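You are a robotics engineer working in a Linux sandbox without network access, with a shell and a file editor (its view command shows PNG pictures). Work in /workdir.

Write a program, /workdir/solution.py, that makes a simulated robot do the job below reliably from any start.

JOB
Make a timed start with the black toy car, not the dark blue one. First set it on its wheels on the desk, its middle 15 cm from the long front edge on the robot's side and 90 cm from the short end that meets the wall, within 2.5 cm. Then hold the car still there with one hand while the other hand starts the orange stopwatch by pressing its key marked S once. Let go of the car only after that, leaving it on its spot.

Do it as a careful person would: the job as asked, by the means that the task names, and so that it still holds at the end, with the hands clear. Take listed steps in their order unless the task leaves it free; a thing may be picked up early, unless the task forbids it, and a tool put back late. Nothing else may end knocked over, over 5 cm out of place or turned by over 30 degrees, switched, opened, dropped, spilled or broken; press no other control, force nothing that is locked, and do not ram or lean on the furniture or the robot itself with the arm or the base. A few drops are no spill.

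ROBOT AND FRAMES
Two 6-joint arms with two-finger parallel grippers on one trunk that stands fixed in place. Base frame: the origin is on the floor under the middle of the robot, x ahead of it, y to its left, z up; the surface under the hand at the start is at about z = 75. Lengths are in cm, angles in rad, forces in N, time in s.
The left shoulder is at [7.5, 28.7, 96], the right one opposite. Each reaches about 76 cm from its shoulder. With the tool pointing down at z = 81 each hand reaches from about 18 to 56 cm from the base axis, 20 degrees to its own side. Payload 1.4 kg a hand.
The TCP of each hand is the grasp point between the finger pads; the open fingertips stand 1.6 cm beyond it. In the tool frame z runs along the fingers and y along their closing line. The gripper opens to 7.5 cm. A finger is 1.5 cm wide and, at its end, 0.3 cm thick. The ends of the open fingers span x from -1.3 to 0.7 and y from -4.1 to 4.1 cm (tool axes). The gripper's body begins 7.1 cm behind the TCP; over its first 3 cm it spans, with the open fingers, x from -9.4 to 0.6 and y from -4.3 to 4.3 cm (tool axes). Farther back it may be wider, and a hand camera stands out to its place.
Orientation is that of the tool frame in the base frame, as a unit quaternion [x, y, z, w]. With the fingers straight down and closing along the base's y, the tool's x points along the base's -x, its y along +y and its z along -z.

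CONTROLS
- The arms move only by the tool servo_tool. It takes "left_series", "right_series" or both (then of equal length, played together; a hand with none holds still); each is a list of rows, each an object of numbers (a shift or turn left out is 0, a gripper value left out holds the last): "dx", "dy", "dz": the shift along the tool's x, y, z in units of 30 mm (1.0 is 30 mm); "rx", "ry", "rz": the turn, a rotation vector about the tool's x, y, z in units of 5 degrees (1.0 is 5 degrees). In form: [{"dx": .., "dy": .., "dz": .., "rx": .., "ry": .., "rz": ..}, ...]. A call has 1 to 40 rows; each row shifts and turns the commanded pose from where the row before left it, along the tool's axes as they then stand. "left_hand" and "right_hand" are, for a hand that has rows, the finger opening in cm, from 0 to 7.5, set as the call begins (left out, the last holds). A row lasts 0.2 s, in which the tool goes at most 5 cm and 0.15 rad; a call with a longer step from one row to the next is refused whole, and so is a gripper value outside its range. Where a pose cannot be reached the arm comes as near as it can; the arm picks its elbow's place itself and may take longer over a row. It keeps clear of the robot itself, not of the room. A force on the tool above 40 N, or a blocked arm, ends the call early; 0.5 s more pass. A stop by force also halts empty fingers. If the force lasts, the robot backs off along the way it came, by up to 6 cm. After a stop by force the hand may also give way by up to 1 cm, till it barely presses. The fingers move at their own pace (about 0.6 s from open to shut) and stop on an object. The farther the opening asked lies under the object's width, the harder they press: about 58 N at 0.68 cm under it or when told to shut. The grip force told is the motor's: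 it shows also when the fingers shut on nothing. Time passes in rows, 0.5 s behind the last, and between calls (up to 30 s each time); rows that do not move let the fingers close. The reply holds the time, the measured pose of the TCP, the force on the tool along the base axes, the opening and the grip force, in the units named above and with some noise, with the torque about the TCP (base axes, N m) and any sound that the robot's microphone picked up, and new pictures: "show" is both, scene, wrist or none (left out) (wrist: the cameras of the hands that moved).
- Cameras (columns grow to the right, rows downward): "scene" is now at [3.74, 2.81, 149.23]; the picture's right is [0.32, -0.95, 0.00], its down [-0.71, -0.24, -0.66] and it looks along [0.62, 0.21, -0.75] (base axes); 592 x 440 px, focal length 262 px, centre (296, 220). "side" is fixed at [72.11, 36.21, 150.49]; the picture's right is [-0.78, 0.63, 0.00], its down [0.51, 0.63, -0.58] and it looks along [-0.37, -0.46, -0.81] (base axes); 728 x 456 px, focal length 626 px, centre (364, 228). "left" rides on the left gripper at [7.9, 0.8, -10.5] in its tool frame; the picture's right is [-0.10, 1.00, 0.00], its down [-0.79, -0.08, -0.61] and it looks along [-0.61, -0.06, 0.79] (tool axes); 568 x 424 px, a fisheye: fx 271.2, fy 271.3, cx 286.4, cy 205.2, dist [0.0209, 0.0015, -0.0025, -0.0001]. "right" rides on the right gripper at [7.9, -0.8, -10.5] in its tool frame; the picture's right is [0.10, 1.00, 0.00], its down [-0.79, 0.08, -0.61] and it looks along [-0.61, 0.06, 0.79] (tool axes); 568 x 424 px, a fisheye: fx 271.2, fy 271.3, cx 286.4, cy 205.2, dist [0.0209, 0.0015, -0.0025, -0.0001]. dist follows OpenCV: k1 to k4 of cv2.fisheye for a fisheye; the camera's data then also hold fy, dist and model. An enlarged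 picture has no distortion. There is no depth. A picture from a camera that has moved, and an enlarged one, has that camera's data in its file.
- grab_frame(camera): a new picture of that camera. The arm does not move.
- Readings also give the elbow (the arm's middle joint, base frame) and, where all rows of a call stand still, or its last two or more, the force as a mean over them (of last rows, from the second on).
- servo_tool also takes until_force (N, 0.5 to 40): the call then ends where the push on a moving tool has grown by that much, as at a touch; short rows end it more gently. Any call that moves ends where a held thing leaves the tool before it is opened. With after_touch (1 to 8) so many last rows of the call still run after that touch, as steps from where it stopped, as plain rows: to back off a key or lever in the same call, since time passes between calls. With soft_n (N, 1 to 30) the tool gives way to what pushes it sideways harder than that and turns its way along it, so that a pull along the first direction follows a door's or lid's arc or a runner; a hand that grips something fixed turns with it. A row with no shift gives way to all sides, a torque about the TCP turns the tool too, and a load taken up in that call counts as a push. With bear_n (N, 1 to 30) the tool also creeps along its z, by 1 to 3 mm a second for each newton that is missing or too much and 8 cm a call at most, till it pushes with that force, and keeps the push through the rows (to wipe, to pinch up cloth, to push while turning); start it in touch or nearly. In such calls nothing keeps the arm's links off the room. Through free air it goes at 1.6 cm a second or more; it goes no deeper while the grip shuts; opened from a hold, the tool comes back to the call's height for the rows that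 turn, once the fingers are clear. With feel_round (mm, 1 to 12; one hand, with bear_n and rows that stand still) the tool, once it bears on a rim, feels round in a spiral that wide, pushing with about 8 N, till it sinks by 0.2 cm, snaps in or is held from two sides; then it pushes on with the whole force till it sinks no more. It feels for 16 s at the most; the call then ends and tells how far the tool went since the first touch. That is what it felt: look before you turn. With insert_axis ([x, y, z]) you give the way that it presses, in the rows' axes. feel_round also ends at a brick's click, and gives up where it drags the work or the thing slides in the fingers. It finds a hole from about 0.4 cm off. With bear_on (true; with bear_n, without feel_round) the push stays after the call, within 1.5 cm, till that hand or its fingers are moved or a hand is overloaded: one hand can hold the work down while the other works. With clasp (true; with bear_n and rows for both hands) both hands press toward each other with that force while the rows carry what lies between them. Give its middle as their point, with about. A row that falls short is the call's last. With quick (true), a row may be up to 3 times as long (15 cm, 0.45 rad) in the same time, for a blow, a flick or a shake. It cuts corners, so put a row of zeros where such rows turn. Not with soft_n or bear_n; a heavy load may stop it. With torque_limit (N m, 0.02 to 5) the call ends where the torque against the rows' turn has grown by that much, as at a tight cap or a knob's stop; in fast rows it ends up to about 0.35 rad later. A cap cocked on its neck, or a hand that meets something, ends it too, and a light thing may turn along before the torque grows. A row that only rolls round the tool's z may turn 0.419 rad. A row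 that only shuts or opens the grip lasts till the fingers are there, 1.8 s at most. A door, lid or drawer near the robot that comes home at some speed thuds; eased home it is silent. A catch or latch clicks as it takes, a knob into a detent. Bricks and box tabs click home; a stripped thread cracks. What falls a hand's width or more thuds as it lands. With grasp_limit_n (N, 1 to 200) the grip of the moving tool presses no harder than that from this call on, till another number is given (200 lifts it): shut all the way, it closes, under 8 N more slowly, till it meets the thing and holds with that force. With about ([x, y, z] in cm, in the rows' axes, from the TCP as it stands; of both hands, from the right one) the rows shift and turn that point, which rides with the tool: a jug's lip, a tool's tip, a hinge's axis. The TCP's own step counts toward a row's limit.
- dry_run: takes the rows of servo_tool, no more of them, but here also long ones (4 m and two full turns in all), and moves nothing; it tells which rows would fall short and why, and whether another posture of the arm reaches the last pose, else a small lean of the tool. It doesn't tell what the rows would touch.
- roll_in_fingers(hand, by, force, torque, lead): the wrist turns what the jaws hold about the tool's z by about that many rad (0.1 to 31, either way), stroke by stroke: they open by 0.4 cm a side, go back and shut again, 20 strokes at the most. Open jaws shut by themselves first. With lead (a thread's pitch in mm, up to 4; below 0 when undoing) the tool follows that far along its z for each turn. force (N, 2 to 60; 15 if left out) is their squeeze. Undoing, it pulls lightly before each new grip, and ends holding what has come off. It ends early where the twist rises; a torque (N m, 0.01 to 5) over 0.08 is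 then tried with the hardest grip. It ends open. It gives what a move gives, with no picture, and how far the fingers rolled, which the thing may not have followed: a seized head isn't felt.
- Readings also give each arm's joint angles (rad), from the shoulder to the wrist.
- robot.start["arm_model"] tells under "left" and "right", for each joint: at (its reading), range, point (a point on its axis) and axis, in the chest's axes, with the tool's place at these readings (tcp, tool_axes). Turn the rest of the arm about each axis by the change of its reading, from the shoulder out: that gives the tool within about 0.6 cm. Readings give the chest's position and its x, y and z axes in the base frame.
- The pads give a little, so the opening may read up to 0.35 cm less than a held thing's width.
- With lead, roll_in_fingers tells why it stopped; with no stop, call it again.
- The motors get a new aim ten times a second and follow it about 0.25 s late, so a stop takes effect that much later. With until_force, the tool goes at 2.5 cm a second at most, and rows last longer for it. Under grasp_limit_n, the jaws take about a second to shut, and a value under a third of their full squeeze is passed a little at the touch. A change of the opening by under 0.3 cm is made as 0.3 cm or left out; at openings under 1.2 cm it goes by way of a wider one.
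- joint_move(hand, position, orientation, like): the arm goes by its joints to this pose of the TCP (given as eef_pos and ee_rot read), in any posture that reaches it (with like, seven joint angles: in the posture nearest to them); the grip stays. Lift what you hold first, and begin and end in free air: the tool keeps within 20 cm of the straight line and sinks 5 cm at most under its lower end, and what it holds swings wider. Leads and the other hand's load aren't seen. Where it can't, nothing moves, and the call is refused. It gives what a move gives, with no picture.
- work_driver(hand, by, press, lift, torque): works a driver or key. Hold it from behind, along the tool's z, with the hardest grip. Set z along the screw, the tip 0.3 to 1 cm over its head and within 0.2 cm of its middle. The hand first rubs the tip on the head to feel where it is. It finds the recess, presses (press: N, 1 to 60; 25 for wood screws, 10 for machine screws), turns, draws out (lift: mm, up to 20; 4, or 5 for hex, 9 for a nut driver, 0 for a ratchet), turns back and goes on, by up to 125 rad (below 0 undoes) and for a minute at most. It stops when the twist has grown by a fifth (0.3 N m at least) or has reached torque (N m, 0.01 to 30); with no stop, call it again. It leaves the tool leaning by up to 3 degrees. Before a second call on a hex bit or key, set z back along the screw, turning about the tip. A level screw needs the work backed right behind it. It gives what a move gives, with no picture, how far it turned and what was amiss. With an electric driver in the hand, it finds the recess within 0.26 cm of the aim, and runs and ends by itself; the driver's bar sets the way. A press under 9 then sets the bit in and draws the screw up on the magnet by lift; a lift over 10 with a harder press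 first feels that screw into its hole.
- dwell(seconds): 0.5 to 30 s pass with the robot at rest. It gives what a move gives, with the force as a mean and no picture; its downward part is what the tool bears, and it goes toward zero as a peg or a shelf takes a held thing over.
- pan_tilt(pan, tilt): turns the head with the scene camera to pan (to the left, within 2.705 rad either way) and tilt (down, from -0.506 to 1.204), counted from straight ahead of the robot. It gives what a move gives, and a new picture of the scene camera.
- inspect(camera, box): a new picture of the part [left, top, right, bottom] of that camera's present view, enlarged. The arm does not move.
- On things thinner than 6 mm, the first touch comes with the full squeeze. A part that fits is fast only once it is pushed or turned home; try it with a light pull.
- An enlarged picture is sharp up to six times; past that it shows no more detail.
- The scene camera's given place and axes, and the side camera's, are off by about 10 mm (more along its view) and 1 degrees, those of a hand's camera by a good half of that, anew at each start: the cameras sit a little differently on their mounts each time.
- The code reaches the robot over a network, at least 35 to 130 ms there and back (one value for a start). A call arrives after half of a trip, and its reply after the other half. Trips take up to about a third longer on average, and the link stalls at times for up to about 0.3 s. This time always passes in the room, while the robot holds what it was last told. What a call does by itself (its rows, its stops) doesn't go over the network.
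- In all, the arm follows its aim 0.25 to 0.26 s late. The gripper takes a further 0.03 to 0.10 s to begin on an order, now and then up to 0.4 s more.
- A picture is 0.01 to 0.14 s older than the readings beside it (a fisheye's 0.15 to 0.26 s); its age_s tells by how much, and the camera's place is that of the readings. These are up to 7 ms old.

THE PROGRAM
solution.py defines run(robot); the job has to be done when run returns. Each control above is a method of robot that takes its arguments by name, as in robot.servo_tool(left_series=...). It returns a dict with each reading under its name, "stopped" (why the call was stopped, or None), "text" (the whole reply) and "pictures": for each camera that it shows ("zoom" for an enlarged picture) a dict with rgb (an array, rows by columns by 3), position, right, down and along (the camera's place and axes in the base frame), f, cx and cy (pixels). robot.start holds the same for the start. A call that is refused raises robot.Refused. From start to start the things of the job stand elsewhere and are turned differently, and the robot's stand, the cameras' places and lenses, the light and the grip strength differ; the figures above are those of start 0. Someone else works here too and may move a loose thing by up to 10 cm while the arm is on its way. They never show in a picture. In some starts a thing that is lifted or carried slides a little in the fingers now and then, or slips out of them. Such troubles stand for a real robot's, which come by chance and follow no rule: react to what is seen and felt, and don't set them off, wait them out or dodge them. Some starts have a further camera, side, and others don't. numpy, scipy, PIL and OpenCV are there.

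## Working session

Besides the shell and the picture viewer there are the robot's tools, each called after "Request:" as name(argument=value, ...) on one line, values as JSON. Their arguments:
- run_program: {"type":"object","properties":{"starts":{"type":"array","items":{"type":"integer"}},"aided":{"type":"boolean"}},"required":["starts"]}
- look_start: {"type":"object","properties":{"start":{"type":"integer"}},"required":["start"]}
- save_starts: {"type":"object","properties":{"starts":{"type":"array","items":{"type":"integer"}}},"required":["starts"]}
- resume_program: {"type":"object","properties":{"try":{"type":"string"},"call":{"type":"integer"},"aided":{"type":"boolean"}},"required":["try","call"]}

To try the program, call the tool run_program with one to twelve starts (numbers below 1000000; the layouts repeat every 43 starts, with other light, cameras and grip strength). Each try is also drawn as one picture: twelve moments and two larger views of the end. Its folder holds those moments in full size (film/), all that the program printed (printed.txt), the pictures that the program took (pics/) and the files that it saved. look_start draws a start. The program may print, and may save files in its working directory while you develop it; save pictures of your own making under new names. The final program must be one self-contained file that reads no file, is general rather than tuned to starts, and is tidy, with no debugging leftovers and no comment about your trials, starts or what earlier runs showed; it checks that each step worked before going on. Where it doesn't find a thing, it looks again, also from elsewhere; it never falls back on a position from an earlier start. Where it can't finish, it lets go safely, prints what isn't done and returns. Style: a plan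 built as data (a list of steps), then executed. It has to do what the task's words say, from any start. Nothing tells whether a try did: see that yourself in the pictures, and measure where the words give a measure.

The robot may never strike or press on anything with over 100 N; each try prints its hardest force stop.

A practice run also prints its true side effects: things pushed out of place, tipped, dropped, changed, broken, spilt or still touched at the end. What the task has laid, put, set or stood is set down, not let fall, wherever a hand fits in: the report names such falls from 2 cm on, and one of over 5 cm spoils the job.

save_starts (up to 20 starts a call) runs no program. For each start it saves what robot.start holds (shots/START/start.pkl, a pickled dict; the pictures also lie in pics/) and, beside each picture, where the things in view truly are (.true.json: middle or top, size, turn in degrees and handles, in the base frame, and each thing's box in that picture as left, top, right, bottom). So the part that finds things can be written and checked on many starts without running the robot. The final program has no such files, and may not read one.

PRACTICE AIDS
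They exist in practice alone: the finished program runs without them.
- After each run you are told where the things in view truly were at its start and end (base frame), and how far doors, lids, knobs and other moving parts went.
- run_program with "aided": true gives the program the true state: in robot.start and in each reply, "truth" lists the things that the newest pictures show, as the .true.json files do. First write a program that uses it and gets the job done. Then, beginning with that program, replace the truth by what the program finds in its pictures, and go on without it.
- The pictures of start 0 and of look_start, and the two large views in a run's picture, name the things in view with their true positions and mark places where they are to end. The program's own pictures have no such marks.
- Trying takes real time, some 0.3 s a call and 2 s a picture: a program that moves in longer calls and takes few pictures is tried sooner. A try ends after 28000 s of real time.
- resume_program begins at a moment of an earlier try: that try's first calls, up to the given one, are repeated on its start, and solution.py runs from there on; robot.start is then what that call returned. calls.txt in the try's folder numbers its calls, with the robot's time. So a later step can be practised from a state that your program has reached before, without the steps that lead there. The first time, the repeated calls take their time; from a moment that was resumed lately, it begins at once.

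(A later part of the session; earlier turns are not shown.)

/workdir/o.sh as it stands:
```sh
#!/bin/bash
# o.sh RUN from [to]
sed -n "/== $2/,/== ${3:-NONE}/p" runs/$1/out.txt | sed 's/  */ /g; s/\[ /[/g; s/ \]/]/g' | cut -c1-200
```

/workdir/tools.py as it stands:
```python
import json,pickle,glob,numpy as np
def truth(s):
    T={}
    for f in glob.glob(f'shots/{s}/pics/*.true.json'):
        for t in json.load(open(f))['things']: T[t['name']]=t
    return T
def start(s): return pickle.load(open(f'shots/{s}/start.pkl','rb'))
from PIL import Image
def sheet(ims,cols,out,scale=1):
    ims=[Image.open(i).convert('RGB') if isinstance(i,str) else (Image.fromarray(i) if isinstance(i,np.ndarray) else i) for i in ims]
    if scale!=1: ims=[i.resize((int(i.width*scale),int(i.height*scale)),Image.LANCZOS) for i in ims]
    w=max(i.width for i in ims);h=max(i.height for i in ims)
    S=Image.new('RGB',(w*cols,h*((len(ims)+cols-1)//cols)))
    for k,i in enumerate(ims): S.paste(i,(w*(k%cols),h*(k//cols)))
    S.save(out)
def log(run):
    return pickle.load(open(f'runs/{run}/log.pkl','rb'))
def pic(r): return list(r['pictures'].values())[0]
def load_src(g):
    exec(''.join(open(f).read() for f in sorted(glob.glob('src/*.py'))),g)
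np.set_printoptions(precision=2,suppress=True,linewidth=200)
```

Request:
run_program(starts=[48,11,12,13,15,16,17,18,19,20,21,22], aided=true)

```text
start 48: the program ran to its end; ended at 327 s after 166 calls; force stops 0; side effects: none; picture: runs/014_start48/film.png
truly, at the start (base frame, cm): black toy car middle [74.7, -12.2, 76.2], turned -62.0 degrees; oak desk middle [62.9, -13.5, 37.5], turned 0.0 degrees; stopwatch start-stop key middle [41.2, 8.2, 76.8], slid to -0.0 (shut 0.0, open 0.2); stopwatch reset key middle [38.8, 8.2, 76.8], slid to -0.0 (shut 0.0, open 0.2); stopwatch middle [40.0, 10.0, 75.8], turned 0.0 degrees; microphone mute key middle [56.8, 10.5, 92.5], slid to -0.0 (shut 0.0, open 0.2); microphone head middle [56.8, 10.5, 87.0], turned to -0.0 degrees (shut 0.0, open 35.0); desk microphone middle [56.8, 10.5, 80.0], turned 0.0 degrees; portable drive middle [56.2, -13.7, 76.1], turned 79.0 degrees; kit leaflet middle [58.6, 26.0, 75.1], its own corners [[53.0, 18.9, 75.0], [63.5, 18.3, 75.1], [64.2, 33.1, 75.0], [53.7, 33.7, 75.0]], 100% lying open; blue toy car middle [58.1, -3.7, 76.2], turned -101.0 degrees; top right desk drawer middle [47.3, 10.5, 61.4], slid to 0.0 (shut 0.0, open 40.0); white bottle cap middle [67.5, 5.0, 76.0], turned 0.0 degrees; soft measuring tape middle [35.5, -49.2, 75.7], its own corners [[32.2, -48.9, 75.1], [35.4, -78.0, 75.0], [36.9, -78.2, 75.0], [32.2, -48.9, 76.7]], 57% lying open; microphone cord middle [71.8, 14.5, 78.1]; paper scrap middle [73.7, 10.0, 75.1], its own corners [[70.2, 9.1, 75.1], [75.8, 7.1, 75.1], [77.2, 10.8, 75.1], [71.6, 12.9, 75.0]], 100% lying open
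truly, at the end (base frame, cm): black toy car middle [40.5, -12.3, 76.2], turned -178.0 degrees; oak desk middle [62.9, -13.5, 37.5], turned 0.0 degrees; stopwatch start-stop key middle [41.2, 8.2, 76.8], slid to -0.0 (shut 0.0, open 0.2); soft measuring tape middle [35.5, -49.2, 75.7], its own corners [[32.2, -48.9, 75.1], [35.4, -78.0, 75.0], [36.9, -78.2, 75.0], [32.2, -48.9, 76.7]], 57% lying open; pen middle [32.5, -69.0, 75.5], turned 82.0 degrees; thread middle [47.6, -59.8, 74.8]
truly, parts that move: stopwatch start-stop key slides from 0 (shut) to 2 (open) mm: -0 at the start, -0 to 1.5 on the way, -0 at the end; stopwatch reset key slides from 0 (shut) to 2 (open) mm: -0 at the start, -0 to -0 on the way, -0 at the end; microphone mute key slides from 0 (shut) to 2 (open) mm: -0 at the start, -0 to -0 on the way, -0 at the end; microphone head turns from 0 (shut) to 35 (open) degrees: -0 at the start, -0 to -0 on the way, -0 at the end; top right desk drawer slides from 0 (shut) to 400 (open) mm: 0 at the start, 0 to 0 on the way, 0 at the end; top left desk drawer slides from 0 (shut) to 400 (open) mm: 0 at the start, 0 to 0 on the way, 0 at the end; black car front left wheel turns from 0 (shut) to 360 (open) degrees: 0 at the start, -109 to 1163.3 on the way, 832.3 at the end; monitor power key slides from 0 (shut) to 2 (open) mm: -0 at the start, -0 to -0 on the way, -0 at the end
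Could not carry the car to its spot: the right arm stopped in row 6 (right hand): the held thing left the tool; the commanded pose is now the measured one.
The car stands on its spot and the stopwatch runs.

start 11: the program ran to its end; ended at 230 s after 114 calls; force stops 0; side effects: none; picture: runs/014_start11/film.png
truly, at the start (base frame, cm): black toy car middle [65.7, -20.3, 76.2], turned -62.0 degrees; oak desk middle [62.9, -13.5, 37.5], turned 0.0 degrees; stopwatch start-stop key middle [41.2, 8.2, 76.8], slid to -0.0 (shut 0.0, open 0.2); stopwatch reset key middle [38.8, 8.2, 76.8], slid to -0.0 (shut 0.0, open 0.2); stopwatch middle [40.0, 10.0, 75.8], turned 0.0 degrees; microphone mute key middle [56.8, 10.5, 92.5], slid to -0.0 (shut 0.0, open 0.2); microphone head middle [56.8, 10.5, 87.0], turned to -0.0 degrees (shut 0.0, open 35.0); soft measuring tape middle [35.5, -49.2, 75.7], its own corners [[32.2, -48.9, 75.1], [35.4, -78.0, 75.0], [36.9, -78.2, 75.0], [32.2, -48.9, 76.7]], 57% lying open; portable drive middle [56.2, -13.7, 76.1], turned 79.0 degrees; desk microphone middle [56.8, 10.5, 80.0], turned 0.0 degrees; blue toy car middle [58.1, -3.7, 76.2], turned -101.0 degrees; clay tub lid middle [64.3, -50.0, 81.4], turned 0.0 degrees; top right desk drawer middle [47.3, 10.5, 61.4], slid to 0.0 (shut 0.0, open 40.0); kit leaflet middle [58.6, 26.0, 75.1], its own corners [[53.0, 18.9, 75.0], [63.5, 18.3, 75.1], [64.2, 33.1, 75.0], [53.7, 33.7, 75.0]], 100% lying open; thread middle [47.6, -59.8, 74.8]; clay tub middle [64.3, -50.0, 78.3], turned 0.0 degrees
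truly, at the end (base frame, cm): black toy car middle [40.2, -12.0, 76.2], turned -29.0 degrees; oak desk middle [62.9, -13.5, 37.5], turned 0.0 degrees; stopwatch start-stop key middle [41.2, 8.2, 76.8], slid to -0.0 (shut 0.0, open 0.2); soft measuring tape middle [35.5, -49.2, 75.7], its own corners [[32.2, -48.9, 75.1], [35.4, -78.0, 75.0], [36.9, -78.2, 75.0], [32.2, -48.9, 76.7]], 57% lying open; pen middle [32.5, -69.0, 75.5], turned 82.0 degrees; thread middle [47.6, -59.8, 74.8]
truly, parts that move: stopwatch start-stop key slides from 0 (shut) to 2 (open) mm: -0 at the start, -0 to 1.5 on the way, -0 at the end; stopwatch reset key slides from 0 (shut) to 2 (open) mm: -0 at the start, -0 to -0 on the way, -0 at the end; microphone mute key slides from 0 (shut) to 2 (open) mm: -0 at the start, -0 to -0 on the way, -0 at the end; microphone head turns from 0 (shut) to 35 (open) degrees: -0 at the start, -0 to -0 on the way, -0 at the end; top right desk drawer slides from 0 (shut) to 400 (open) mm: 0 at the start, 0 to 0 on the way, 0 at the end; phone home key slides from 0 (shut) to 2 (open) mm: -0 at the start, -0 to -0 on the way, -0 at the end; top left desk drawer slides from 0 (shut) to 400 (open) mm: 0 at the start, 0 to 0 on the way, 0 at the end; black car front right wheel turns from 0 (shut) to 360 (open) degrees: 0 at the start, 0 to 363.2 on the way, 157.8 at the end
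The car stands on its spot and the stopwatch runs.

start 12: the program ran to its end; ended at 288 s after 158 calls; force stops 0; side effects: none; picture: runs/014_start12/film.png
truly, at the start (base frame, cm): black toy car middle [65.7, -13.8, 76.2], turned -62.0 degrees; oak desk middle [62.9, -13.5, 37.5], turned 0.0 degrees; stopwatch start-stop key middle [41.2, 8.2, 76.8], slid to -0.0 (shut 0.0, open 0.2); stopwatch reset key middle [38.8, 8.2, 76.8], slid to -0.0 (shut 0.0, open 0.2); stopwatch middle [40.0, 10.0, 75.8], turned 0.0 degrees; microphone mute key middle [56.8, 10.5, 92.5], slid to -0.0 (shut 0.0, open 0.2); microphone head middle [56.8, 10.5, 87.0], turned to -0.0 degrees (shut 0.0, open 35.0); desk microphone middle [56.8, 10.5, 80.0], turned 0.0 degrees; portable drive middle [56.2, -13.7, 76.1], turned 79.0 degrees; blue toy car middle [58.1, -3.7, 76.2], turned -101.0 degrees; soft measuring tape middle [35.5, -49.2, 75.7], its own corners [[32.2, -48.9, 75.1], [35.4, -78.0, 75.0], [36.9, -78.2, 75.0], [32.2, -48.9, 76.7]], 57% lying open; top right desk drawer middle [47.3, 10.5, 61.4], slid to 0.0 (shut 0.0, open 40.0); kit leaflet middle [58.6, 26.0, 75.1], its own corners [[53.0, 18.9, 75.0], [63.5, 18.3, 75.1], [64.2, 33.1, 75.0], [53.7, 33.7, 75.0]], 100% lying open; white bottle cap middle [67.5, 5.0, 76.0], turned 0.0 degrees; microphone cord middle [71.8, 14.5, 78.1]; clay tub lid middle [64.3, -50.0, 81.4], turned 0.0 degrees
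truly, at the end (base frame, cm): black toy car middle [39.9, -11.5, 76.2], turned -21.0 degrees; oak desk middle [62.9, -13.5, 37.5], turned 0.0 degrees; stopwatch start-stop key middle [41.2, 8.2, 76.8], slid to -0.0 (shut 0.0, open 0.2); soft measuring tape middle [35.5, -49.2, 75.7], its own corners [[32.2, -48.9, 75.1], [35.4, -78.0, 75.0], [36.9, -78.2, 75.0], [32.2, -48.9, 76.7]], 57% lying open; pen middle [32.5, -69.0, 75.5], turned 82.0 degrees; thread middle [47.6, -59.8, 74.8]; black car rear right wheel middle [37.4, -11.6, 75.6], turned to 668.2 degrees (shut 0.0, open 360.0)
truly, parts that move: stopwatch start-stop key slides from 0 (shut) to 2 (open) mm: -0 at the start, -0 to 1.5 on the way, -0 at the end; stopwatch reset key slides from 0 (shut) to 2 (open) mm: -0 at the start, -0 to -0 on the way, -0 at the end; microphone mute key slides from 0 (shut) to 2 (open) mm: -0 at the start, -0 to -0 on the way, -0 at the end; microphone head turns from 0 (shut) to 35 (open) degrees: -0 at the start, -0 to -0 on the way, -0 at the end; top right desk drawer slides from 0 (shut) to 400 (open) mm: 0 at the start, 0 to 0 on the way, 0 at the end; top left desk drawer slides from 0 (shut) to 400 (open) mm: 0 at the start, 0 to 0 on the way, 0 at the end; black car rear right wheel turns from 0 (shut) to 360 (open) degrees: 0 at the start, 0 to 808.3 on the way, 668.2 at the end; black car front right wheel turns from 0 (shut) to 360 (open) degrees: 0 at the start, 0 to 873.3 on the way, 873.3 at the end
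Could not carry the car to its spot: the right arm stopped in row 7 (right hand): the held thing left the tool; the commanded pose is now the measured one.
The car stands on its spot and the stopwatch runs.

start 13: the program ran to its end; ended at 259 s after 139 calls; force stops 0; side effects: none; picture: runs/014_start13/film.png
truly, at the start (base frame, cm): black toy car middle [65.3, -23.5, 76.2], turned -62.0 degrees; oak desk middle [62.9, -13.5, 37.5], turned 0.0 degrees; stopwatch start-stop key middle [41.2, 8.2, 76.8], slid to -0.0 (shut 0.0, open 0.2); soft measuring tape middle [35.5, -49.2, 75.7], its own corners [[32.2, -48.9, 75.1], [35.4, -78.0, 75.0], [36.9, -78.2, 75.0], [32.2, -48.9, 76.7]], 57% lying open; stopwatch reset key middle [38.8, 8.2, 76.8], slid to -0.0 (shut 0.0, open 0.2); stopwatch middle [40.0, 10.0, 75.8], turned 0.0 degrees; pen middle [32.5, -69.0, 75.5], turned 82.0 degrees; microphone mute key middle [56.8, 10.5, 92.5], slid to -0.0 (shut 0.0, open 0.2); microphone head middle [56.8, 10.5, 87.0], turned to -0.0 degrees (shut 0.0, open 35.0); thread middle [47.6, -59.8, 74.8]; desk microphone middle [56.8, 10.5, 80.0], turned 0.0 degrees; blue toy car middle [58.1, -3.7, 76.2], turned -101.0 degrees; portable drive middle [56.2, -13.7, 76.1], turned 79.0 degrees; top right desk drawer middle [47.3, 10.5, 61.4], slid to 0.0 (shut 0.0, open 40.0); clay tub lid middle [64.3, -50.0, 81.4], turned 0.0 degrees
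truly, at the end (base frame, cm): black toy car middle [40.8, -13.1, 76.2], turned -29.0 degrees; oak desk middle [62.9, -13.5, 37.5], turned 0.0 degrees; stopwatch start-stop key middle [41.2, 8.2, 76.8], slid to -0.0 (shut 0.0, open 0.2); soft measuring tape middle [35.5, -49.2, 75.7], its own corners [[32.2, -48.9, 75.1], [35.4, -78.0, 75.0], [36.9, -78.2, 75.0], [32.2, -48.9, 76.7]], 57% lying open; pen middle [32.5, -69.0, 75.5], turned 82.0 degrees; thread middle [47.6, -59.8, 74.8]
truly, parts that move: stopwatch start-stop key slides from 0 (shut) to 2 (open) mm: -0 at the start, -0 to 0.9 on the way, -0 at the end; stopwatch reset key slides from 0 (shut) to 2 (open) mm: -0 at the start, -0 to -0 on the way, -0 at the end; microphone mute key slides from 0 (shut) to 2 (open) mm: -0 at the start, -0 to -0 on the way, -0 at the end; microphone head turns from 0 (shut) to 35 (open) degrees: -0 at the start, -0 to -0 on the way, -0 at the end; top right desk drawer slides from 0 (shut) to 400 (open) mm: 0 at the start, 0 to 0 on the way, 0 at the end; top left desk drawer slides from 0 (shut) to 400 (open) mm: 0 at the start, 0 to 0 on the way, 0 at the end; black car rear left wheel turns from 0 (shut) to 360 (open) degrees: 0 at the start, -432.2 to 186.1 on the way, -343.6 at the end; black car front left wheel turns from 0 (shut) to 360 (open) degrees: 0 at the start, -282.2 to 186.7 on the way, -186.3 at the end
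Could not grasp the car: the black car is not where it was.
Could not clear the view of the desk: the right arm stopped in row 17 (right hand): the arm was blocked; the commanded pose is now the measured one.
The car stands on its spot and the stopwatch runs.

start 15: the program ran to its end; ended at 225 s after 120 calls; force stops 0; side effects: none; picture: runs/014_start15/film.png
truly, at the start (base frame, cm): black toy car middle [66.9, -11.8, 76.2], turned -62.0 degrees; oak desk middle [62.9, -18.5, 37.5], turned 0.0 degrees; stopwatch start-stop key middle [41.2, 3.2, 76.8], slid to -0.0 (shut 0.0, open 0.2); stopwatch reset key middle [38.8, 3.2, 76.8], slid to -0.0 (shut 0.0, open 0.2); stopwatch middle [40.0, 5.0, 75.8], turned 0.0 degrees; microphone mute key middle [56.8, 5.5, 92.5], slid to -0.0 (shut 0.0, open 0.2); microphone head middle [56.8, 5.5, 87.0], turned to -0.0 degrees (shut 0.0, open 35.0); portable drive middle [56.2, -18.7, 76.1], turned 79.0 degrees; desk microphone middle [56.8, 5.5, 80.0], turned 0.0 degrees; blue toy car middle [58.1, -8.7, 76.2], turned -101.0 degrees; kit leaflet middle [58.6, 21.0, 75.1], its own corners [[53.0, 13.9, 75.0], [63.5, 13.3, 75.1], [64.2, 28.1, 75.0], [53.7, 28.7, 75.0]], 100% lying open; top right desk drawer middle [47.3, 5.5, 61.4], slid to 0.0 (shut 0.0, open 40.0); soft measuring tape middle [35.5, -54.2, 75.7], its own corners [[32.2, -53.9, 75.1], [35.4, -83.0, 75.0], [36.9, -83.2, 75.0], [32.2, -53.9, 76.7]], 57% lying open
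truly, at the end (base frame, cm): black toy car middle [39.7, -17.0, 76.2], turned -10.0 degrees; oak desk middle [62.9, -18.5, 37.5], turned 0.0 degrees; stopwatch start-stop key middle [41.2, 3.2, 76.8], slid to -0.0 (shut 0.0, open 0.2); soft measuring tape middle [35.5, -54.2, 75.7], its own corners [[32.2, -53.9, 75.1], [35.4, -83.0, 75.0], [36.9, -83.2, 75.0], [32.2, -53.9, 76.7]], 57% lying open; pen middle [32.5, -74.0, 75.5], turned 82.0 degrees; black car rear right wheel middle [37.3, -17.6, 75.6], turned to 1654.9 degrees (shut 0.0, open 360.0); thread middle [47.6, -64.8, 74.8]; black car rear left wheel middle [37.6, -15.6, 75.6], turned to 1849.4 degrees (shut 0.0, open 360.0); black car front right wheel middle [41.8, -18.4, 75.6], turned to 1663.3 degrees (shut 0.0, open 360.0); black car front left wheel middle [42.2, -16.4, 75.6], turned to 1860.7 degrees (shut 0.0, open 360.0)
truly, parts that move: stopwatch start-stop key slides from 0 (shut) to 2 (open) mm: -0 at the start, -0 to 1.5 on the way, -0 at the end; stopwatch reset key slides from 0 (shut) to 2 (open) mm: -0 at the start, -0 to -0 on the way, -0 at the end; microphone mute key slides from 0 (shut) to 2 (open) mm: -0 at the start, -0 to -0 on the way, -0 at the end; microphone head turns from 0 (shut) to 35 (open) degrees: -0 at the start, -0 to -0 on the way, -0 at the end; top right desk drawer slides from 0 (shut) to 400 (open) mm: 0 at the start, 0 to 0 on the way, 0 at the end; black car rear left wheel turns from 0 (shut) to 360 (open) degrees: 0 at the start, 0 to 1851.6 on the way, 1849.4 at the end; black car front left wheel turns from 0 (shut) to 360 (open) degrees: 0 at the start, 0 to 1864.4 on the way, 1860.7 at the end; monitor power key slides from 0 (shut) to 2 (open)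 mm: -0 at the start, -0 to -0 on the way, -0 at the end
The car stands on its spot and the stopwatch runs.

start 16: the program ran to its end; ended at 215 s after 120 calls; force stops 0; side effects: none; picture: runs/014_start16/film.png
truly, at the start (base frame, cm): black toy car middle [67.7, -17.9, 76.2], turned -62.0 degrees; oak desk middle [62.9, -13.5, 37.5], turned 0.0 degrees; stopwatch start-stop key middle [41.2, 8.2, 76.8], slid to -0.0 (shut 0.0, open 0.2); stopwatch reset key middle [38.8, 8.2, 76.8], slid to -0.0 (shut 0.0, open 0.2); stopwatch middle [40.0, 10.0, 75.8], turned 0.0 degrees; microphone mute key middle [56.8, 10.5, 92.5], slid to -0.0 (shut 0.0, open 0.2); microphone head middle [56.8, 10.5, 87.0], turned to -0.0 degrees (shut 0.0, open 35.0); soft measuring tape middle [35.5, -49.2, 75.7], its own corners [[32.2, -48.9, 75.1], [35.4, -78.0, 75.0], [36.9, -78.2, 75.0], [32.2, -48.9, 76.7]], 57% lying open; portable drive middle [56.2, -13.7, 76.1], turned 79.0 degrees; desk microphone middle [56.8, 10.5, 80.0], turned 0.0 degrees; blue car front right wheel middle [56.6, -5.8, 75.6], turned to 2.1 degrees (shut 0.0, open 360.0); blue car rear right wheel middle [57.5, -1.3, 75.6], turned to 2.1 degrees (shut 0.0, open 360.0); blue toy car middle [58.1, -3.7, 76.2], turned -101.0 degrees; top right desk drawer middle [47.3, 10.5, 61.4], slid to 0.0 (shut 0.0, open 40.0); kit leaflet middle [58.6, 26.0, 75.1], its own corners [[53.0, 18.9, 75.0], [63.5, 18.3, 75.1], [64.2, 33.1, 75.0], [53.7, 33.7, 75.0]], 100% lying open
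truly, at the end (base frame, cm): black toy car middle [39.8, -11.7, 76.2], turned -29.0 degrees; oak desk middle [62.9, -13.5, 37.5], turned 0.0 degrees; stopwatch start-stop key middle [41.2, 8.2, 76.8], slid to -0.0 (shut 0.0, open 0.2); soft measuring tape middle [35.5, -49.2, 75.7], its own corners [[32.2, -48.9, 75.1], [35.4, -78.0, 75.0], [36.9, -78.2, 75.0], [32.2, -48.9, 76.7]], 57% lying open; pen middle [32.5, -69.0, 75.5], turned 82.0 degrees; thread middle [47.6, -59.8, 74.8]; black car rear right wheel middle [37.3, -11.5, 75.6], turned to 506.8 degrees (shut 0.0, open 360.0)
truly, parts that move: stopwatch start-stop key slides from 0 (shut) to 2 (open) mm: -0 at the start, -0 to 1.5 on the way, -0 at the end; stopwatch reset key slides from 0 (shut) to 2 (open) mm: -0 at the start, -0 to -0 on the way, -0 at the end; microphone mute key slides from 0 (shut) to 2 (open) mm: -0 at the start, -0 to -0 on the way, -0 at the end; microphone head turns from 0 (shut) to 35 (open) degrees: -0 at the start, -0 to -0 on the way, -0 at the end; blue car front right wheel turns from 0 (shut) to 360 (open) degrees: 2.1 at the start, 2.1 to 2.1 on the way, 2.1 at the end; blue car rear right wheel turns from 0 (shut) to 360 (open) degrees: 2.1 at the start, 2.1 to 2.1 on the way, 2.1 at the end; top right desk drawer slides from 0 (shut) to 400 (open) mm: 0 at the start, 0 to 0 on the way, 0 at the end; monitor power key slides from 0 (shut) to 2 (open) mm: -0 at the start, -0 to -0 on the way, -0 at the end
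The car stands on its spot and the stopwatch runs.

start 17: the program ran to its end; ended at 222 s after 117 calls; force stops 0; side effects: none; picture: runs/014_start17/film.png
truly, at the start (base frame, cm): black toy car middle [70.7, -14.4, 76.2], turned -62.0 degrees; oak desk middle [62.9, -13.5, 37.5], turned 0.0 degrees; stopwatch start-stop key middle [41.2, 8.2, 76.8], slid to -0.0 (shut 0.0, open 0.2); stopwatch reset key middle [38.8, 8.2, 76.8], slid to -0.0 (shut 0.0, open 0.2); stopwatch middle [40.0, 10.0, 75.8], turned 0.0 degrees; microphone mute key middle [56.8, 10.5, 92.5], slid to -0.0 (shut 0.0, open 0.2); microphone head middle [56.8, 10.5, 87.0], turned to -0.0 degrees (shut 0.0, open 35.0); desk microphone middle [56.8, 10.5, 80.0], turned 0.0 degrees; blue toy car middle [58.1, -3.7, 76.2], turned -101.0 degrees; top right desk drawer middle [47.3, 10.5, 61.4], slid to 0.0 (shut 0.0, open 40.0); portable drive middle [56.2, -13.7, 76.1], turned 79.0 degrees; kit leaflet middle [58.6, 26.0, 75.1], its own corners [[53.0, 18.9, 75.0], [63.5, 18.3, 75.1], [64.2, 33.1, 75.0], [53.7, 33.7, 75.0]], 100% lying open; white bottle cap middle [67.5, 5.0, 76.0], turned 0.0 degrees; soft measuring tape middle [35.5, -49.2, 75.7], its own corners [[32.2, -48.9, 75.1], [35.4, -78.0, 75.0], [36.9, -78.2, 75.0], [32.2, -48.9, 76.7]], 57% lying open; microphone cord middle [71.8, 14.5, 78.1]
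truly, at the end (base frame, cm): black toy car middle [40.6, -10.5, 76.2], turned -30.0 degrees; oak desk middle [62.9, -13.5, 37.5], turned 0.0 degrees; stopwatch start-stop key middle [41.2, 8.2, 76.8], slid to -0.0 (shut 0.0, open 0.2); soft measuring tape middle [35.5, -49.2, 75.7], its own corners [[32.2, -48.9, 75.1], [35.4, -78.0, 75.0], [36.9, -78.2, 75.0], [32.2, -48.9, 76.7]], 57% lying open; pen middle [32.5, -69.0, 75.5], turned 82.0 degrees; thread middle [47.6, -59.8, 74.8]
truly, parts that move: stopwatch start-stop key slides from 0 (shut) to 2 (open) mm: -0 at the start, -0 to 1.5 on the way, -0 at the end; stopwatch reset key slides from 0 (shut) to 2 (open) mm: -0 at the start, -0 to -0 on the way, -0 at the end; microphone mute key slides from 0 (shut) to 2 (open) mm: -0 at the start, -0 to -0 on the way, -0 at the end; microphone head turns from 0 (shut) to 35 (open) degrees: -0 at the start, -0 to -0 on the way, -0 at the end; top right desk drawer slides from 0 (shut) to 400 (open) mm: 0 at the start, 0 to 0 on the way, 0 at the end; black car front right wheel turns from 0 (shut) to 360 (open) degrees: 0 at the start, 0 to 932.1 on the way, 840.4 at the end; monitor power key slides from 0 (shut) to 2 (open) mm: -0 at the start, -0 to -0 on the way, -0 at the end; black car rear right wheel turns from 0 (shut) to 360 (open) degrees: 0 at the start, 0 to 922.5 on the way, 742.6 at the end
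The car stands on its spot and the stopwatch runs.

start 18: the program ran to its end; ended at 219 s after 122 calls; force stops 0; side effects: none; picture: runs/014_start18/film.png
truly, at the start (base frame, cm): black toy car middle [66.4, -13.4, 76.2], turned -62.0 degrees; oak desk middle [62.9, -8.5, 37.5], turned 0.0 degrees; stopwatch start-stop key middle [41.2, 13.2, 76.8], slid to -0.0 (shut 0.0, open 0.2); stopwatch reset key middle [38.8, 13.2, 76.8], slid to -0.0 (shut 0.0, open 0.2); stopwatch middle [40.0, 15.0, 75.8], turned 0.0 degrees; microphone mute key middle [56.8, 15.5, 92.5], slid to -0.0 (shut 0.0, open 0.2); microphone head middle [56.8, 15.5, 87.0], turned to -0.0 degrees (shut 0.0, open 35.0); desk microphone middle [56.8, 15.5, 80.0], turned 0.0 degrees; portable drive middle [56.2, -8.7, 76.1], turned 79.0 degrees; soft measuring tape middle [35.5, -44.2, 75.7], its own corners [[32.2, -43.9, 75.1], [35.4, -73.0, 75.0], [36.9, -73.2, 75.0], [32.2, -43.9, 76.7]], 57% lying open; blue toy car middle [58.1, 1.3, 76.2], turned -101.0 degrees; top right desk drawer middle [47.3, 15.5, 61.4], slid to 0.0 (shut 0.0, open 40.0); kit leaflet middle [58.6, 31.0, 75.1], its own corners [[53.0, 23.9, 75.0], [63.5, 23.3, 75.1], [64.2, 38.1, 75.0], [53.7, 38.7, 75.0]], 100% lying open; white bottle cap middle [67.5, 10.0, 76.0], turned 0.0 degrees; clay tub lid middle [64.3, -45.0, 81.4], turned 0.0 degrees; clay tub middle [64.3, -45.0, 78.3], turned 0.0 degrees
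truly, at the end (base frame, cm): black toy car middle [40.0, -6.6, 76.2], turned -20.0 degrees; oak desk middle [62.9, -8.5, 37.5], turned 0.0 degrees; stopwatch start-stop key middle [41.2, 13.2, 76.8], slid to -0.0 (shut 0.0, open 0.2); soft measuring tape middle [35.5, -44.2, 75.7], its own corners [[32.2, -43.9, 75.1], [35.4, -73.0, 75.0], [36.9, -73.2, 75.0], [32.2, -43.9, 76.7]], 57% lying open; pen middle [32.5, -64.0, 75.5], turned 82.0 degrees; thread middle [47.6, -54.8, 74.8]
truly, parts that move: stopwatch start-stop key slides from 0 (shut) to 2 (open) mm: -0 at the start, -0 to 1.5 on the way, -0 at the end; stopwatch reset key slides from 0 (shut) to 2 (open) mm: -0 at the start, -0 to -0 on the way, -0 at the end; microphone mute key slides from 0 (shut) to 2 (open) mm: -0 at the start, -0 to -0 on the way, -0 at the end; microphone head turns from 0 (shut) to 35 (open) degrees: -0 at the start, -0 to -0 on the way, -0 at the end; top right desk drawer slides from 0 (shut) to 400 (open) mm: 0 at the start, 0 to 0 on the way, 0 at the end; black car front right wheel turns from 0 (shut) to 360 (open) degrees: 0 at the start, 0 to 474.9 on the way, 429.5 at the end; monitor power key slides from 0 (shut) to 2 (open) mm: -0 at the start, -0 to -0 on the way, -0 at the end; black car rear right wheel turns from 0 (shut) to 360 (open) degrees: 0 at the start, 0 to 454.5 on the way, 278.9 at the end
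The car stands on its spot and the stopwatch runs.

start 19: the program ran to its end; ended at 246 s after 132 calls; force stops 0; side effects: none; picture: runs/014_start19/film.png
truly, at the start (base frame, cm): black toy car middle [70.8, -14.2, 76.2], turned -62.0 degrees; oak desk middle [67.9, -13.5, 37.5], turned 0.0 degrees; stopwatch start-stop key middle [46.2, 8.2, 76.8], slid to -0.0 (shut 0.0, open 0.2); stopwatch reset key middle [43.8, 8.2, 76.8], slid to -0.0 (shut 0.0, open 0.2); stopwatch middle [45.0, 10.0, 75.8], turned 0.0 degrees; microphone mute key middle [61.8, 10.5, 92.5], slid to -0.0 (shut 0.0, open 0.2); microphone head middle [61.8, 10.5, 87.0], turned to -0.0 degrees (shut 0.0, open 35.0); soft measuring tape middle [40.5, -49.2, 75.7], its own corners [[37.2, -48.9, 75.1], [40.4, -78.0, 75.0], [41.9, -78.2, 75.0], [37.2, -48.9, 76.7]], 57% lying open; desk microphone middle [61.8, 10.5, 80.0], turned 0.0 degrees; pen middle [37.5, -69.0, 75.5], turned 82.0 degrees; kit leaflet middle [63.6, 26.0, 75.1], its own corners [[58.0, 18.9, 75.0], [68.5, 18.3, 75.1], [69.2, 33.1, 75.0], [58.7, 33.7, 75.0]], 100% lying open; top right desk drawer middle [52.3, 10.5, 61.4], slid to 0.0 (shut 0.0, open 40.0); blue toy car middle [63.1, -3.7, 76.2], turned -101.0 degrees; blue car rear left wheel middle [64.5, -1.7, 75.6], turned to 2.1 degrees (shut 0.0, open 360.0); thread middle [52.6, -59.8, 74.8]; blue car front left wheel middle [63.6, -6.2, 75.6], turned to 2.1 degrees (shut 0.0, open 360.0)
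truly, at the end (base frame, cm): black toy car middle [45.3, -11.8, 76.2], turned -40.0 degrees; oak desk middle [67.9, -13.5, 37.5], turned 0.0 degrees; stopwatch start-stop key middle [46.2, 8.2, 76.8], slid to -0.0 (shut 0.0, open 0.2); soft measuring tape middle [40.5, -49.2, 75.7], its own corners [[37.2, -48.9, 75.1], [40.4, -78.0, 75.0], [41.9, -78.2, 75.0], [37.2, -48.9, 76.7]], 57% lying open; pen middle [37.5, -69.0, 75.5], turned 82.0 degrees; thread middle [52.6, -59.8, 74.8]
truly, parts that move: stopwatch start-stop key slides from 0 (shut) to 2 (open) mm: -0 at the start, -0 to 1.5 on the way, -0 at the end; stopwatch reset key slides from 0 (shut) to 2 (open) mm: -0 at the start, -0 to -0 on the way, -0 at the end; microphone mute key slides from 0 (shut) to 2 (open) mm: -0 at the start, -0 to -0 on the way, -0 at the end; microphone head turns from 0 (shut) to 35 (open) degrees: -0 at the start, -0 to -0 on the way, -0 at the end; top right desk drawer slides from 0 (shut) to 400 (open) mm: 0 at the start, 0 to 0 on the way, 0 at the end; blue car rear left wheel turns from 0 (shut) to 360 (open) degrees: 2.1 at the start, 2.1 to 2.1 on the way, 2.1 at the end; blue car front left wheel turns from 0 (shut) to 360 (open) degrees: 2.1 at the start, 2.1 to 2.1 on the way, 2.1 at the end; top left desk drawer slides from 0 (shut) to 400 (open) mm: 0 at the start, 0 to 0 on the way, 0 at the end
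Could not bring the car within grasp: the car did not come along.
The car stands on its spot and the stopwatch runs.

start 20: the program ran to its end; ended at 236 s after 126 calls; force stops 0; side effects: none; picture: runs/014_start20/film.png
truly, at the start (base frame, cm): black toy car middle [76.3, -12.6, 76.2], turned -62.0 degrees; oak desk middle [67.9, -13.5, 37.5], turned 0.0 degrees; stopwatch start-stop key middle [46.2, 8.2, 76.8], slid to -0.0 (shut 0.0, open 0.2); stopwatch reset key middle [43.8, 8.2, 76.8], slid to -0.0 (shut 0.0, open 0.2); stopwatch middle [45.0, 10.0, 75.8], turned 0.0 degrees; portable drive middle [61.2, -13.7, 76.1], turned 79.0 degrees; blue toy car middle [63.1, -3.7, 76.2], turned -101.0 degrees; microphone mute key middle [61.8, 10.5, 92.5], slid to -0.0 (shut 0.0, open 0.2); microphone head middle [61.8, 10.5, 87.0], turned to -0.0 degrees (shut 0.0, open 35.0); soft measuring tape middle [40.5, -49.2, 75.7], its own corners [[37.2, -48.9, 75.1], [40.4, -78.0, 75.0], [41.9, -78.2, 75.0], [37.2, -48.9, 76.7]], 57% lying open; desk microphone middle [61.8, 10.5, 80.0], turned 0.0 degrees; top right desk drawer middle [52.3, 10.5, 61.4], slid to 0.0 (shut 0.0, open 40.0); white bottle cap middle [72.5, 5.0, 76.0], turned 0.0 degrees
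truly, at the end (base frame, cm): black toy car middle [45.0, -11.6, 76.2], turned -42.0 degrees; oak desk middle [67.9, -13.5, 37.5], turned 0.0 degrees; stopwatch start-stop key middle [46.2, 8.2, 76.8], slid to -0.0 (shut 0.0, open 0.2); soft measuring tape middle [40.5, -49.2, 75.7], its own corners [[37.2, -48.9, 75.1], [40.4, -78.0, 75.0], [41.9, -78.2, 75.0], [37.2, -48.9, 76.7]], 57% lying open; pen middle [37.5, -69.0, 75.5], turned 82.0 degrees; thread middle [52.6, -59.9, 74.8]
truly, parts that move: stopwatch start-stop key slides from 0 (shut) to 2 (open) mm: -0 at the start, -0 to 1.1 on the way, -0 at the end; stopwatch reset key slides from 0 (shut) to 2 (open) mm: -0 at the start, -0 to -0 on the way, -0 at the end; microphone mute key slides from 0 (shut) to 2 (open) mm: -0 at the start, -0 to -0 on the way, -0 at the end; microphone head turns from 0 (shut) to 35 (open) degrees: -0 at the start, -0 to -0 on the way, -0 at the end; top right desk drawer slides from 0 (shut) to 400 (open) mm: 0 at the start, 0 to 0 on the way, 0 at the end; top left desk drawer slides from 0 (shut) to 400 (open) mm: 0 at the start, 0 to 0 on the way, 0 at the end; monitor power key slides from 0 (shut) to 2 (open) mm: -0 at the start, -0 to -0 on the way, -0 at the end; black car rear right wheel turns from 0 (shut) to 360 (open) degrees: 0 at the start, 0 to 892 on the way, 892 at the end
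The car stands on its spot and the stopwatch runs.

start 21: the program ran to its end; ended at 207 s after 112 calls; force stops 0; side effects: none; picture: runs/014_start21/film.png
truly, at the start (base frame, cm): black toy car middle [74.5, -13.6, 76.2], turned -62.0 degrees; oak desk middle [67.9, -13.5, 37.5], turned 0.0 degrees; stopwatch start-stop key middle [46.2, 8.2, 76.8], slid to -0.0 (shut 0.0, open 0.2); stopwatch reset key middle [43.8, 8.2, 76.8], slid to -0.0 (shut 0.0, open 0.2); stopwatch middle [45.0, 10.0, 75.8], turned 0.0 degrees; microphone mute key middle [61.8, 10.5, 92.5], slid to -0.0 (shut 0.0, open 0.2); microphone head middle [61.8, 10.5, 87.0], turned to -0.0 degrees (shut 0.0, open 35.0); desk microphone middle [61.8, 10.5, 80.0], turned 0.0 degrees; kit leaflet middle [63.6, 26.0, 75.1], its own corners [[58.0, 18.9, 75.0], [68.5, 18.3, 75.1], [69.2, 33.1, 75.0], [58.7, 33.7, 75.0]], 100% lying open; top right desk drawer middle [52.3, 10.5, 61.4], slid to 0.0 (shut 0.0, open 40.0); blue toy car middle [63.1, -3.7, 76.2], turned -101.0 degrees; portable drive middle [61.2, -13.7, 76.1], turned 79.0 degrees; white bottle cap middle [72.5, 5.0, 76.0], turned 0.0 degrees; soft measuring tape middle [40.5, -49.2, 75.7], its own corners [[37.2, -48.9, 75.1], [40.4, -78.0, 75.0], [41.9, -78.2, 75.0], [37.2, -48.9, 76.7]], 57% lying open; microphone cord middle [76.8, 14.5, 78.1]
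truly, at the end (base frame, cm): black toy car middle [45.6, -12.3, 76.2], turned -51.0 degrees; oak desk middle [67.9, -13.5, 37.5], turned 0.0 degrees; stopwatch start-stop key middle [46.2, 8.2, 76.8], slid to -0.0 (shut 0.0, open 0.2); soft measuring tape middle [40.5, -49.2, 75.7], its own corners [[37.2, -48.9, 75.1], [40.4, -78.0, 75.0], [41.9, -78.2, 75.0], [37.2, -48.9, 76.7]], 57% lying open; pen middle [37.5, -69.0, 75.5], turned 82.0 degrees; thread middle [52.7, -59.8, 74.8]
truly, parts that move: stopwatch start-stop key slides from 0 (shut) to 2 (open) mm: -0 at the start, -0 to 1.5 on the way, -0 at the end; stopwatch reset key slides from 0 (shut) to 2 (open) mm: -0 at the start, -0 to -0 on the way, -0 at the end; microphone mute key slides from 0 (shut) to 2 (open) mm: -0 at the start, -0 to -0 on the way, -0 at the end; microphone head turns from 0 (shut) to 35 (open) degrees: -0 at the start, -0 to -0 on the way, -0 at the end; top right desk drawer slides from 0 (shut) to 400 (open) mm: 0 at the start, 0 to 0 on the way, 0 at the end; top left desk drawer slides from 0 (shut) to 400 (open) mm: 0 at the start, 0 to 0 on the way, 0 at the end; monitor power key slides from 0 (shut) to 2 (open) mm: -0 at the start, -0 to -0 on the way, -0 at the end; monitor screen turns from 0 (shut) to 15 (open) degrees: -0 at the start, -0 to -0 on the way, -0 at the end
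The car stands on its spot and the stopwatch runs.

start 22: the program ran to its end; ended at 205 s after 114 calls; force stops 0; side effects: none; picture: runs/014_start22/film.png
truly, at the start (base frame, cm): black toy car middle [64.8, -27.5, 76.2], turned -62.0 degrees; oak desk middle [62.9, -13.5, 37.5], turned 0.0 degrees; stopwatch start-stop key middle [41.2, 8.2, 76.8], slid to -0.0 (shut 0.0, open 0.2); stopwatch reset key middle [38.8, 8.2, 76.8], slid to -0.0 (shut 0.0, open 0.2); stopwatch middle [40.0, 10.0, 75.8], turned 0.0 degrees; soft measuring tape middle [35.5, -49.2, 75.7], its own corners [[32.2, -48.9, 75.1], [35.4, -78.0, 75.0], [36.9, -78.2, 75.0], [32.2, -48.9, 76.7]], 57% lying open; pen middle [32.5, -69.0, 75.5], turned 82.0 degrees; thread middle [47.6, -59.8, 74.8]; microphone mute key middle [56.8, 10.5, 92.5], slid to -0.0 (shut 0.0, open 0.2); microphone head middle [56.8, 10.5, 87.0], turned to -0.0 degrees (shut 0.0, open 35.0); desk microphone middle [56.8, 10.5, 80.0], turned 0.0 degrees; blue toy car middle [58.1, -3.7, 76.2], turned -101.0 degrees; portable drive middle [56.2, -13.7, 76.1], turned 79.0 degrees; top right desk drawer middle [47.3, 10.5, 61.4], slid to 0.0 (shut 0.0, open 40.0); clay tub lid middle [64.3, -50.0, 81.4], turned 0.0 degrees; paper clip middle [48.2, -85.3, 75.0], turned 49.0 degrees
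truly, at the end (base frame, cm): black toy car middle [39.9, -11.9, 76.2], turned -41.0 degrees; oak desk middle [62.9, -13.5, 37.5], turned 0.0 degrees; stopwatch start-stop key middle [41.2, 8.2, 76.8], slid to -0.0 (shut 0.0, open 0.2); soft measuring tape middle [35.5, -49.2, 75.7], its own corners [[32.2, -48.9, 75.1], [35.4, -78.0, 75.0], [36.9, -78.2, 75.0], [32.2, -48.9, 76.7]], 57% lying open; pen middle [32.5, -69.0, 75.5], turned 82.0 degrees; thread middle [47.6, -59.8, 74.8]; black car front right wheel middle [41.0, -14.2, 75.6], turned to 89.0 degrees (shut 0.0, open 360.0)
truly, parts that move: stopwatch start-stop key slides from 0 (shut) to 2 (open) mm: -0 at the start, -0 to 1.5 on the way, -0 at the end; stopwatch reset key slides from 0 (shut) to 2 (open) mm: -0 at the start, -0 to -0 on the way, -0 at the end; microphone mute key slides from 0 (shut) to 2 (open) mm: -0 at the start, -0 to -0 on the way, -0 at the end; microphone head turns from 0 (shut) to 35 (open) degrees: -0 at the start, -0 to -0 on the way, -0 at the end; top right desk drawer slides from 0 (shut) to 400 (open) mm: 0 at the start, 0 to 0 on the way, 0 at the end; top left desk drawer slides from 0 (shut) to 400 (open) mm: 0 at the start, 0 to 0 on the way, 0 at the end; phone home key slides from 0 (shut) to 2 (open) mm: -0 at the start, -0 to -0 on the way, -0 at the end; black car front right wheel turns from 0 (shut) to 360 (open) degrees: 0 at the start, -16.8 to 89 on the way, 89 at the end
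The car stands on its spot and the stopwatch runs.
```

```bash
cd /workdir && python an.py 014; grep -H "FAILED\|PRESS" runs/014_*/out.txt | cut -c10-120
```

```text
start11 moved 0.0 seats 2  err [0.15 0.  ] drift [ 0.05 -0.25] [-30.  10.  12.] tilt ['0'] {}
start12 moved 0.0 seats 1  err [-0.15  0.5 ] drift [-0.08  0.03] [-21.   0.   2.] tilt ['0'] {}
start13 moved 0.0 seats 1  err [ 0.75 -1.1 ] drift [ 0.94 -0.77] [-30.  11.  11.] tilt ['1'] {}
start15 moved 0.0 seats 2  err [-0.35  0.  ] drift [-0.22 -0.39] [-10.  20.   8.] tilt ['0'] {}
start16 moved 0.0 seats 2  err [-0.25  0.3 ] drift [-0.03 -0.27] [-30.  10.  12.] tilt ['0'] {}
start17 moved 0.0 seats 1  err [0.55 1.5 ] drift [ 0.85 -0.1 ] [150.  -0.  -8.] tilt ['1'] {}
start18 moved 0.0 seats 2  err [-0.05  0.4 ] drift [0.03 0.29] [160.   0.  -2.] tilt ['0'] {}
start19 moved 0.0 seats 1  err [0.25 0.2 ] drift [0.21 0.35] [140. -10.  -3.] tilt ['1'] {}
start20 moved 0.0 seats 2  err [-0.05  0.4 ] drift [-0.11  0.01] [140.  -0. -10.] tilt ['0'] {}
start21 moved 0.0 seats 1  err [ 0.55 -0.3 ] drift [0.47 0.06] [130.  10. -12.] tilt ['0'] {}
start22 moved 0.0 seats 2  err [-0.15  0.1 ] drift [-0.24 -0.06] [140.   0.  -6.] tilt ['0'] {}
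start48 moved 0.0 seats 2  err [ 0.45 -0.3 ] drift [0.25 0.08] [ 1. 10. -2.] tilt ['0'] {}
start11/out.txt:PRESS 1.0 click 0.15
start12/out.txt:FAILED the right arm stopped in row 7 (right hand): the held thing left the tool; the commanded
start12/out.txt:PRESS 1.0 click 0.15
start13/out.txt:FAILED the black car is not where it was
start13/out.txt:FAILED the right arm stopped in row 17 (right hand): the arm was blocked; the commanded pose is
start13/out.txt:PRESS 1.0 click 0.09
start15/out.txt:PRESS 1.0 click 0.15
start16/out.txt:PRESS 1.0 click 0.15
start17/out.txt:PRESS 1.0 click 0.15
start18/out.txt:PRESS 1.0 click 0.15
start19/out.txt:FAILED the car did not come along
start19/out.txt:PRESS 1.0 click 0.15
start20/out.txt:PRESS 1.0 click 0.11
start21/out.txt:PRESS 1.0 click 0.15
start22/out.txt:PRESS 1.0 click 0.15
start48/out.txt:FAILED the right arm stopped in row 6 (right hand): the held thing left the tool; the commanded
start48/out.txt:PRESS 1.0 click 0.15
```

```bash
cd /workdir && ./o.sh 014_start13 draw_car_near survey_desk | head -42 | grep -v " miss 2" | cut -c1-135; echo; ./o.sh 014_start13 set_car aim_at | grep "car#"; echo 17; grep "^desk\|^car \|final" runs/014_start17/out.txt; ./o.sh 014_start17 set_car aim_at | grep "car#"; echo 19; ./o.sh 014_start19 draw_car_near clear_hands | grep -B7 "FAILED" | cut -c1-135
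```

```text
== draw_car_near 37.9
 look r fit 4.1/0 pinch [68.48 -22.43 85.57] cmd [-0.25 -0.11 -0.84] [-0.4 0.8 0.3] F [1.1, 0.8, 1.1]
 car#0 [66.26 -22.99] 300 q0.95 b0.03 err [0.52 -0.29] z 76.2 -62.0 0
 look r fit 2.9/0 pinch [67.55 -22.81 78.46] cmd [0.29 0.03 -0.35] [0.1 -0.4 0.5] F [-6.0, 0.3, 1.8]
 car#1 [66.16 -23.05] 299 q0.98 b0.01 err [0.42 -0.35] z 76.2 -62.0 0
 look r fit 3.2/0 pinch [68.04 -22.54 79.45] cmd [0.18 -0.11 -0.42] [0.1 -0.4 0.6] F [-6.0, -0.4, 1.8]
 car#2 [66.22 -23.] 299 q0.96 b0.02 err [0.47 -0.31] z 76.2 -62.0 0
 look r fit 3.6/0 pinch [66.87 -25.64 76.44] cmd [-1.47 -0.54 -1.4] [-0.3 3.6 -0.3] F [5.7, 1.0, 0.8]
 car#3 [65.13 -26.24] 312 q0.97 b0.00 err [0.65 -0.03] z 76.1 -44.0 0
 stride [-2.04 -2.83] [0.08 0.4 0.12] [124.75 -3.61 -42.76]
 look r fit 3.2/0 pinch [64.8 -28.02 76.48] cmd [-2.44 -0.59 -2.43] [-0.2 5.9 -1.2] F [4.8, 1.3, 1.6]
 car#4 [63.01 -28.62] 308 q0.94 b0.00 err [0.6 -0.19] z 76.1 -46.0 0
 stride [-2.88 -2.19] [0.05 0.36 0.08] [123.87 -4.76 -44.97]
 look r fit 4.7/0 pinch [64.34 -28.04 81.48] cmd [0.3 -0.05 0.96] [0.1 -1.1 0.] F [-0.2, 0.2, -1.6]
 car#5 [62.59 -28.78] 315 q0.96 b0.02 err [0.38 -0.44] z 76.2 -46.0 0
== grasp_car 79.5
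 best grasp [-45.49 20. 10.] 2.5264922937912573
 look r fit 5.3/0 pinch [62.78 -28.18 83.71] cmd [-0.08 -0.13 -0.46] [-0.2 -0. -0.2] F [-2.8, -0.6, 0.4]
 car#6 [62.71 -28.71] 315 q0.97 b0.06 err [0.5 -0.37] z 76.2 -46.0 0
 best grasp [-45. 20. 12.] 0.5086196797987341
 look r fit 5.2/0 pinch [63.28 -28.91 80.11] cmd [-0.36 0.02 -0.57] [-0.1 0.5 0.5] F [6.5, 0.1, -0.6]
 car#7 [62.77 -28.76] 316 q0.96 b0.06 err [0.57 -0.42] z 76.2 -46.0 0
 look r fit 5.3/0 pinch [61.81 -28.75 78.39] cmd [-0.17 -0.05 -0.32] [0.1 0.2 0.6] F [7.7, 0.2, 0.5]
 car#8 [62.68 -28.56] 316 q0.98 b0.05 err [0.48 -0.23] z 76.2 -46.0 0
 look r fit 5.1/0 pinch [63.22 -28.5 80.3] cmd [-0.29 -0.08 -0.25] [0.1 0.4 0.7] F [6.5, -0.4, 0.1]
 car#9 [62.7 -28.69] 316 q0.97 b0.07 err [0.5 -0.36] z 76.2 -46.0 0
 look r fit 5.2/0 pinch [62.1 -28.55 78.72] cmd [-0.06 -0.2 -0.] [-0.4 -0.2 0.5] F [9.0, 1.2, 0.1]
 car#10 [61.6 -27.7] 318 q0.97 b0.06 err [0.6 -0.35] z 76.2 -44.0 0
 look r fit 4.8/7 pinch [60.59 -27.9 78.2] cmd [-0.14 -0.04 -0.75] [0. 0.3 0.6] F [-0.3, 0.7, 1.9]
 car#11 [56.99 -26.61] 318 q0.97 b0.04 err [0.41 -0.42] z 76.2 -44.0 0
FAILED the black car is not where it was
== clear_hands 113.2
 text stopped in row 17 (right hand): the arm was blocked; the commanded pose is now the measured one ['stops so far: 1', 'stopped in r
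FAILED the right arm stopped in row 17 (right hand): the arm was blocked; the commanded pose is now the measured one

 car#17 [40.69 -12.96] 330 q1.00 b0.06 err [-0.1 0.56] z 76.2 -29.0 1
17
desk [ 40.53 -11.88] -0.9359477715982565 {'front': 731, 'wall': 124, 'back': 251, 'free': 114}
car [ 72.07 -16.34   5.18] [ 71.14 -14.78  76.2 ] watch [41.14  9.15 -0.01] [40.84 10.12 75.8 ]
final [16.01 89.99] 0.9778270721435547
 car#13 [41.19 -11.91] 331 q1.00 b0.04 err [0.08 -1.42] z 76.2 -29.0 1
19
 car#7 [64.58 -29.18] 299 q0.96 b0.00 err [0.62 -0.32] z 76.1 -56.0 0
 stride [-2.25 -2.15] [0.18 0.09 -0.08] [123.53 -4.06 -45.32]
 look r fit 3.3/0 pinch [64.92 -28.18 76.43] cmd [-2.23 -0.13 -2.51] [0. 5.9 -1.1] F [3.9, -0.1, 0.8]
 car#8 [63.28 -29.06] 298 q0.95 b0.00 err [0.62 -0.39] z 76.1 -56.0 0
 stride [-1.73 0.19] [0.22 0.06 -0.08] [122.8 -3.83 -45.13]
 look r fit 4.3/0 pinch [64.48 -28.17 81.58] cmd [0.28 -0.03 0.78] [0. -0.5 -0.2] F [2.3, 0.5, -2.6]
 car#9 [62.81 -29.19] 306 q0.96 b0.04 err [0.35 -0.52] z 76.2 -56.0 0
FAILED the car did not come along
```

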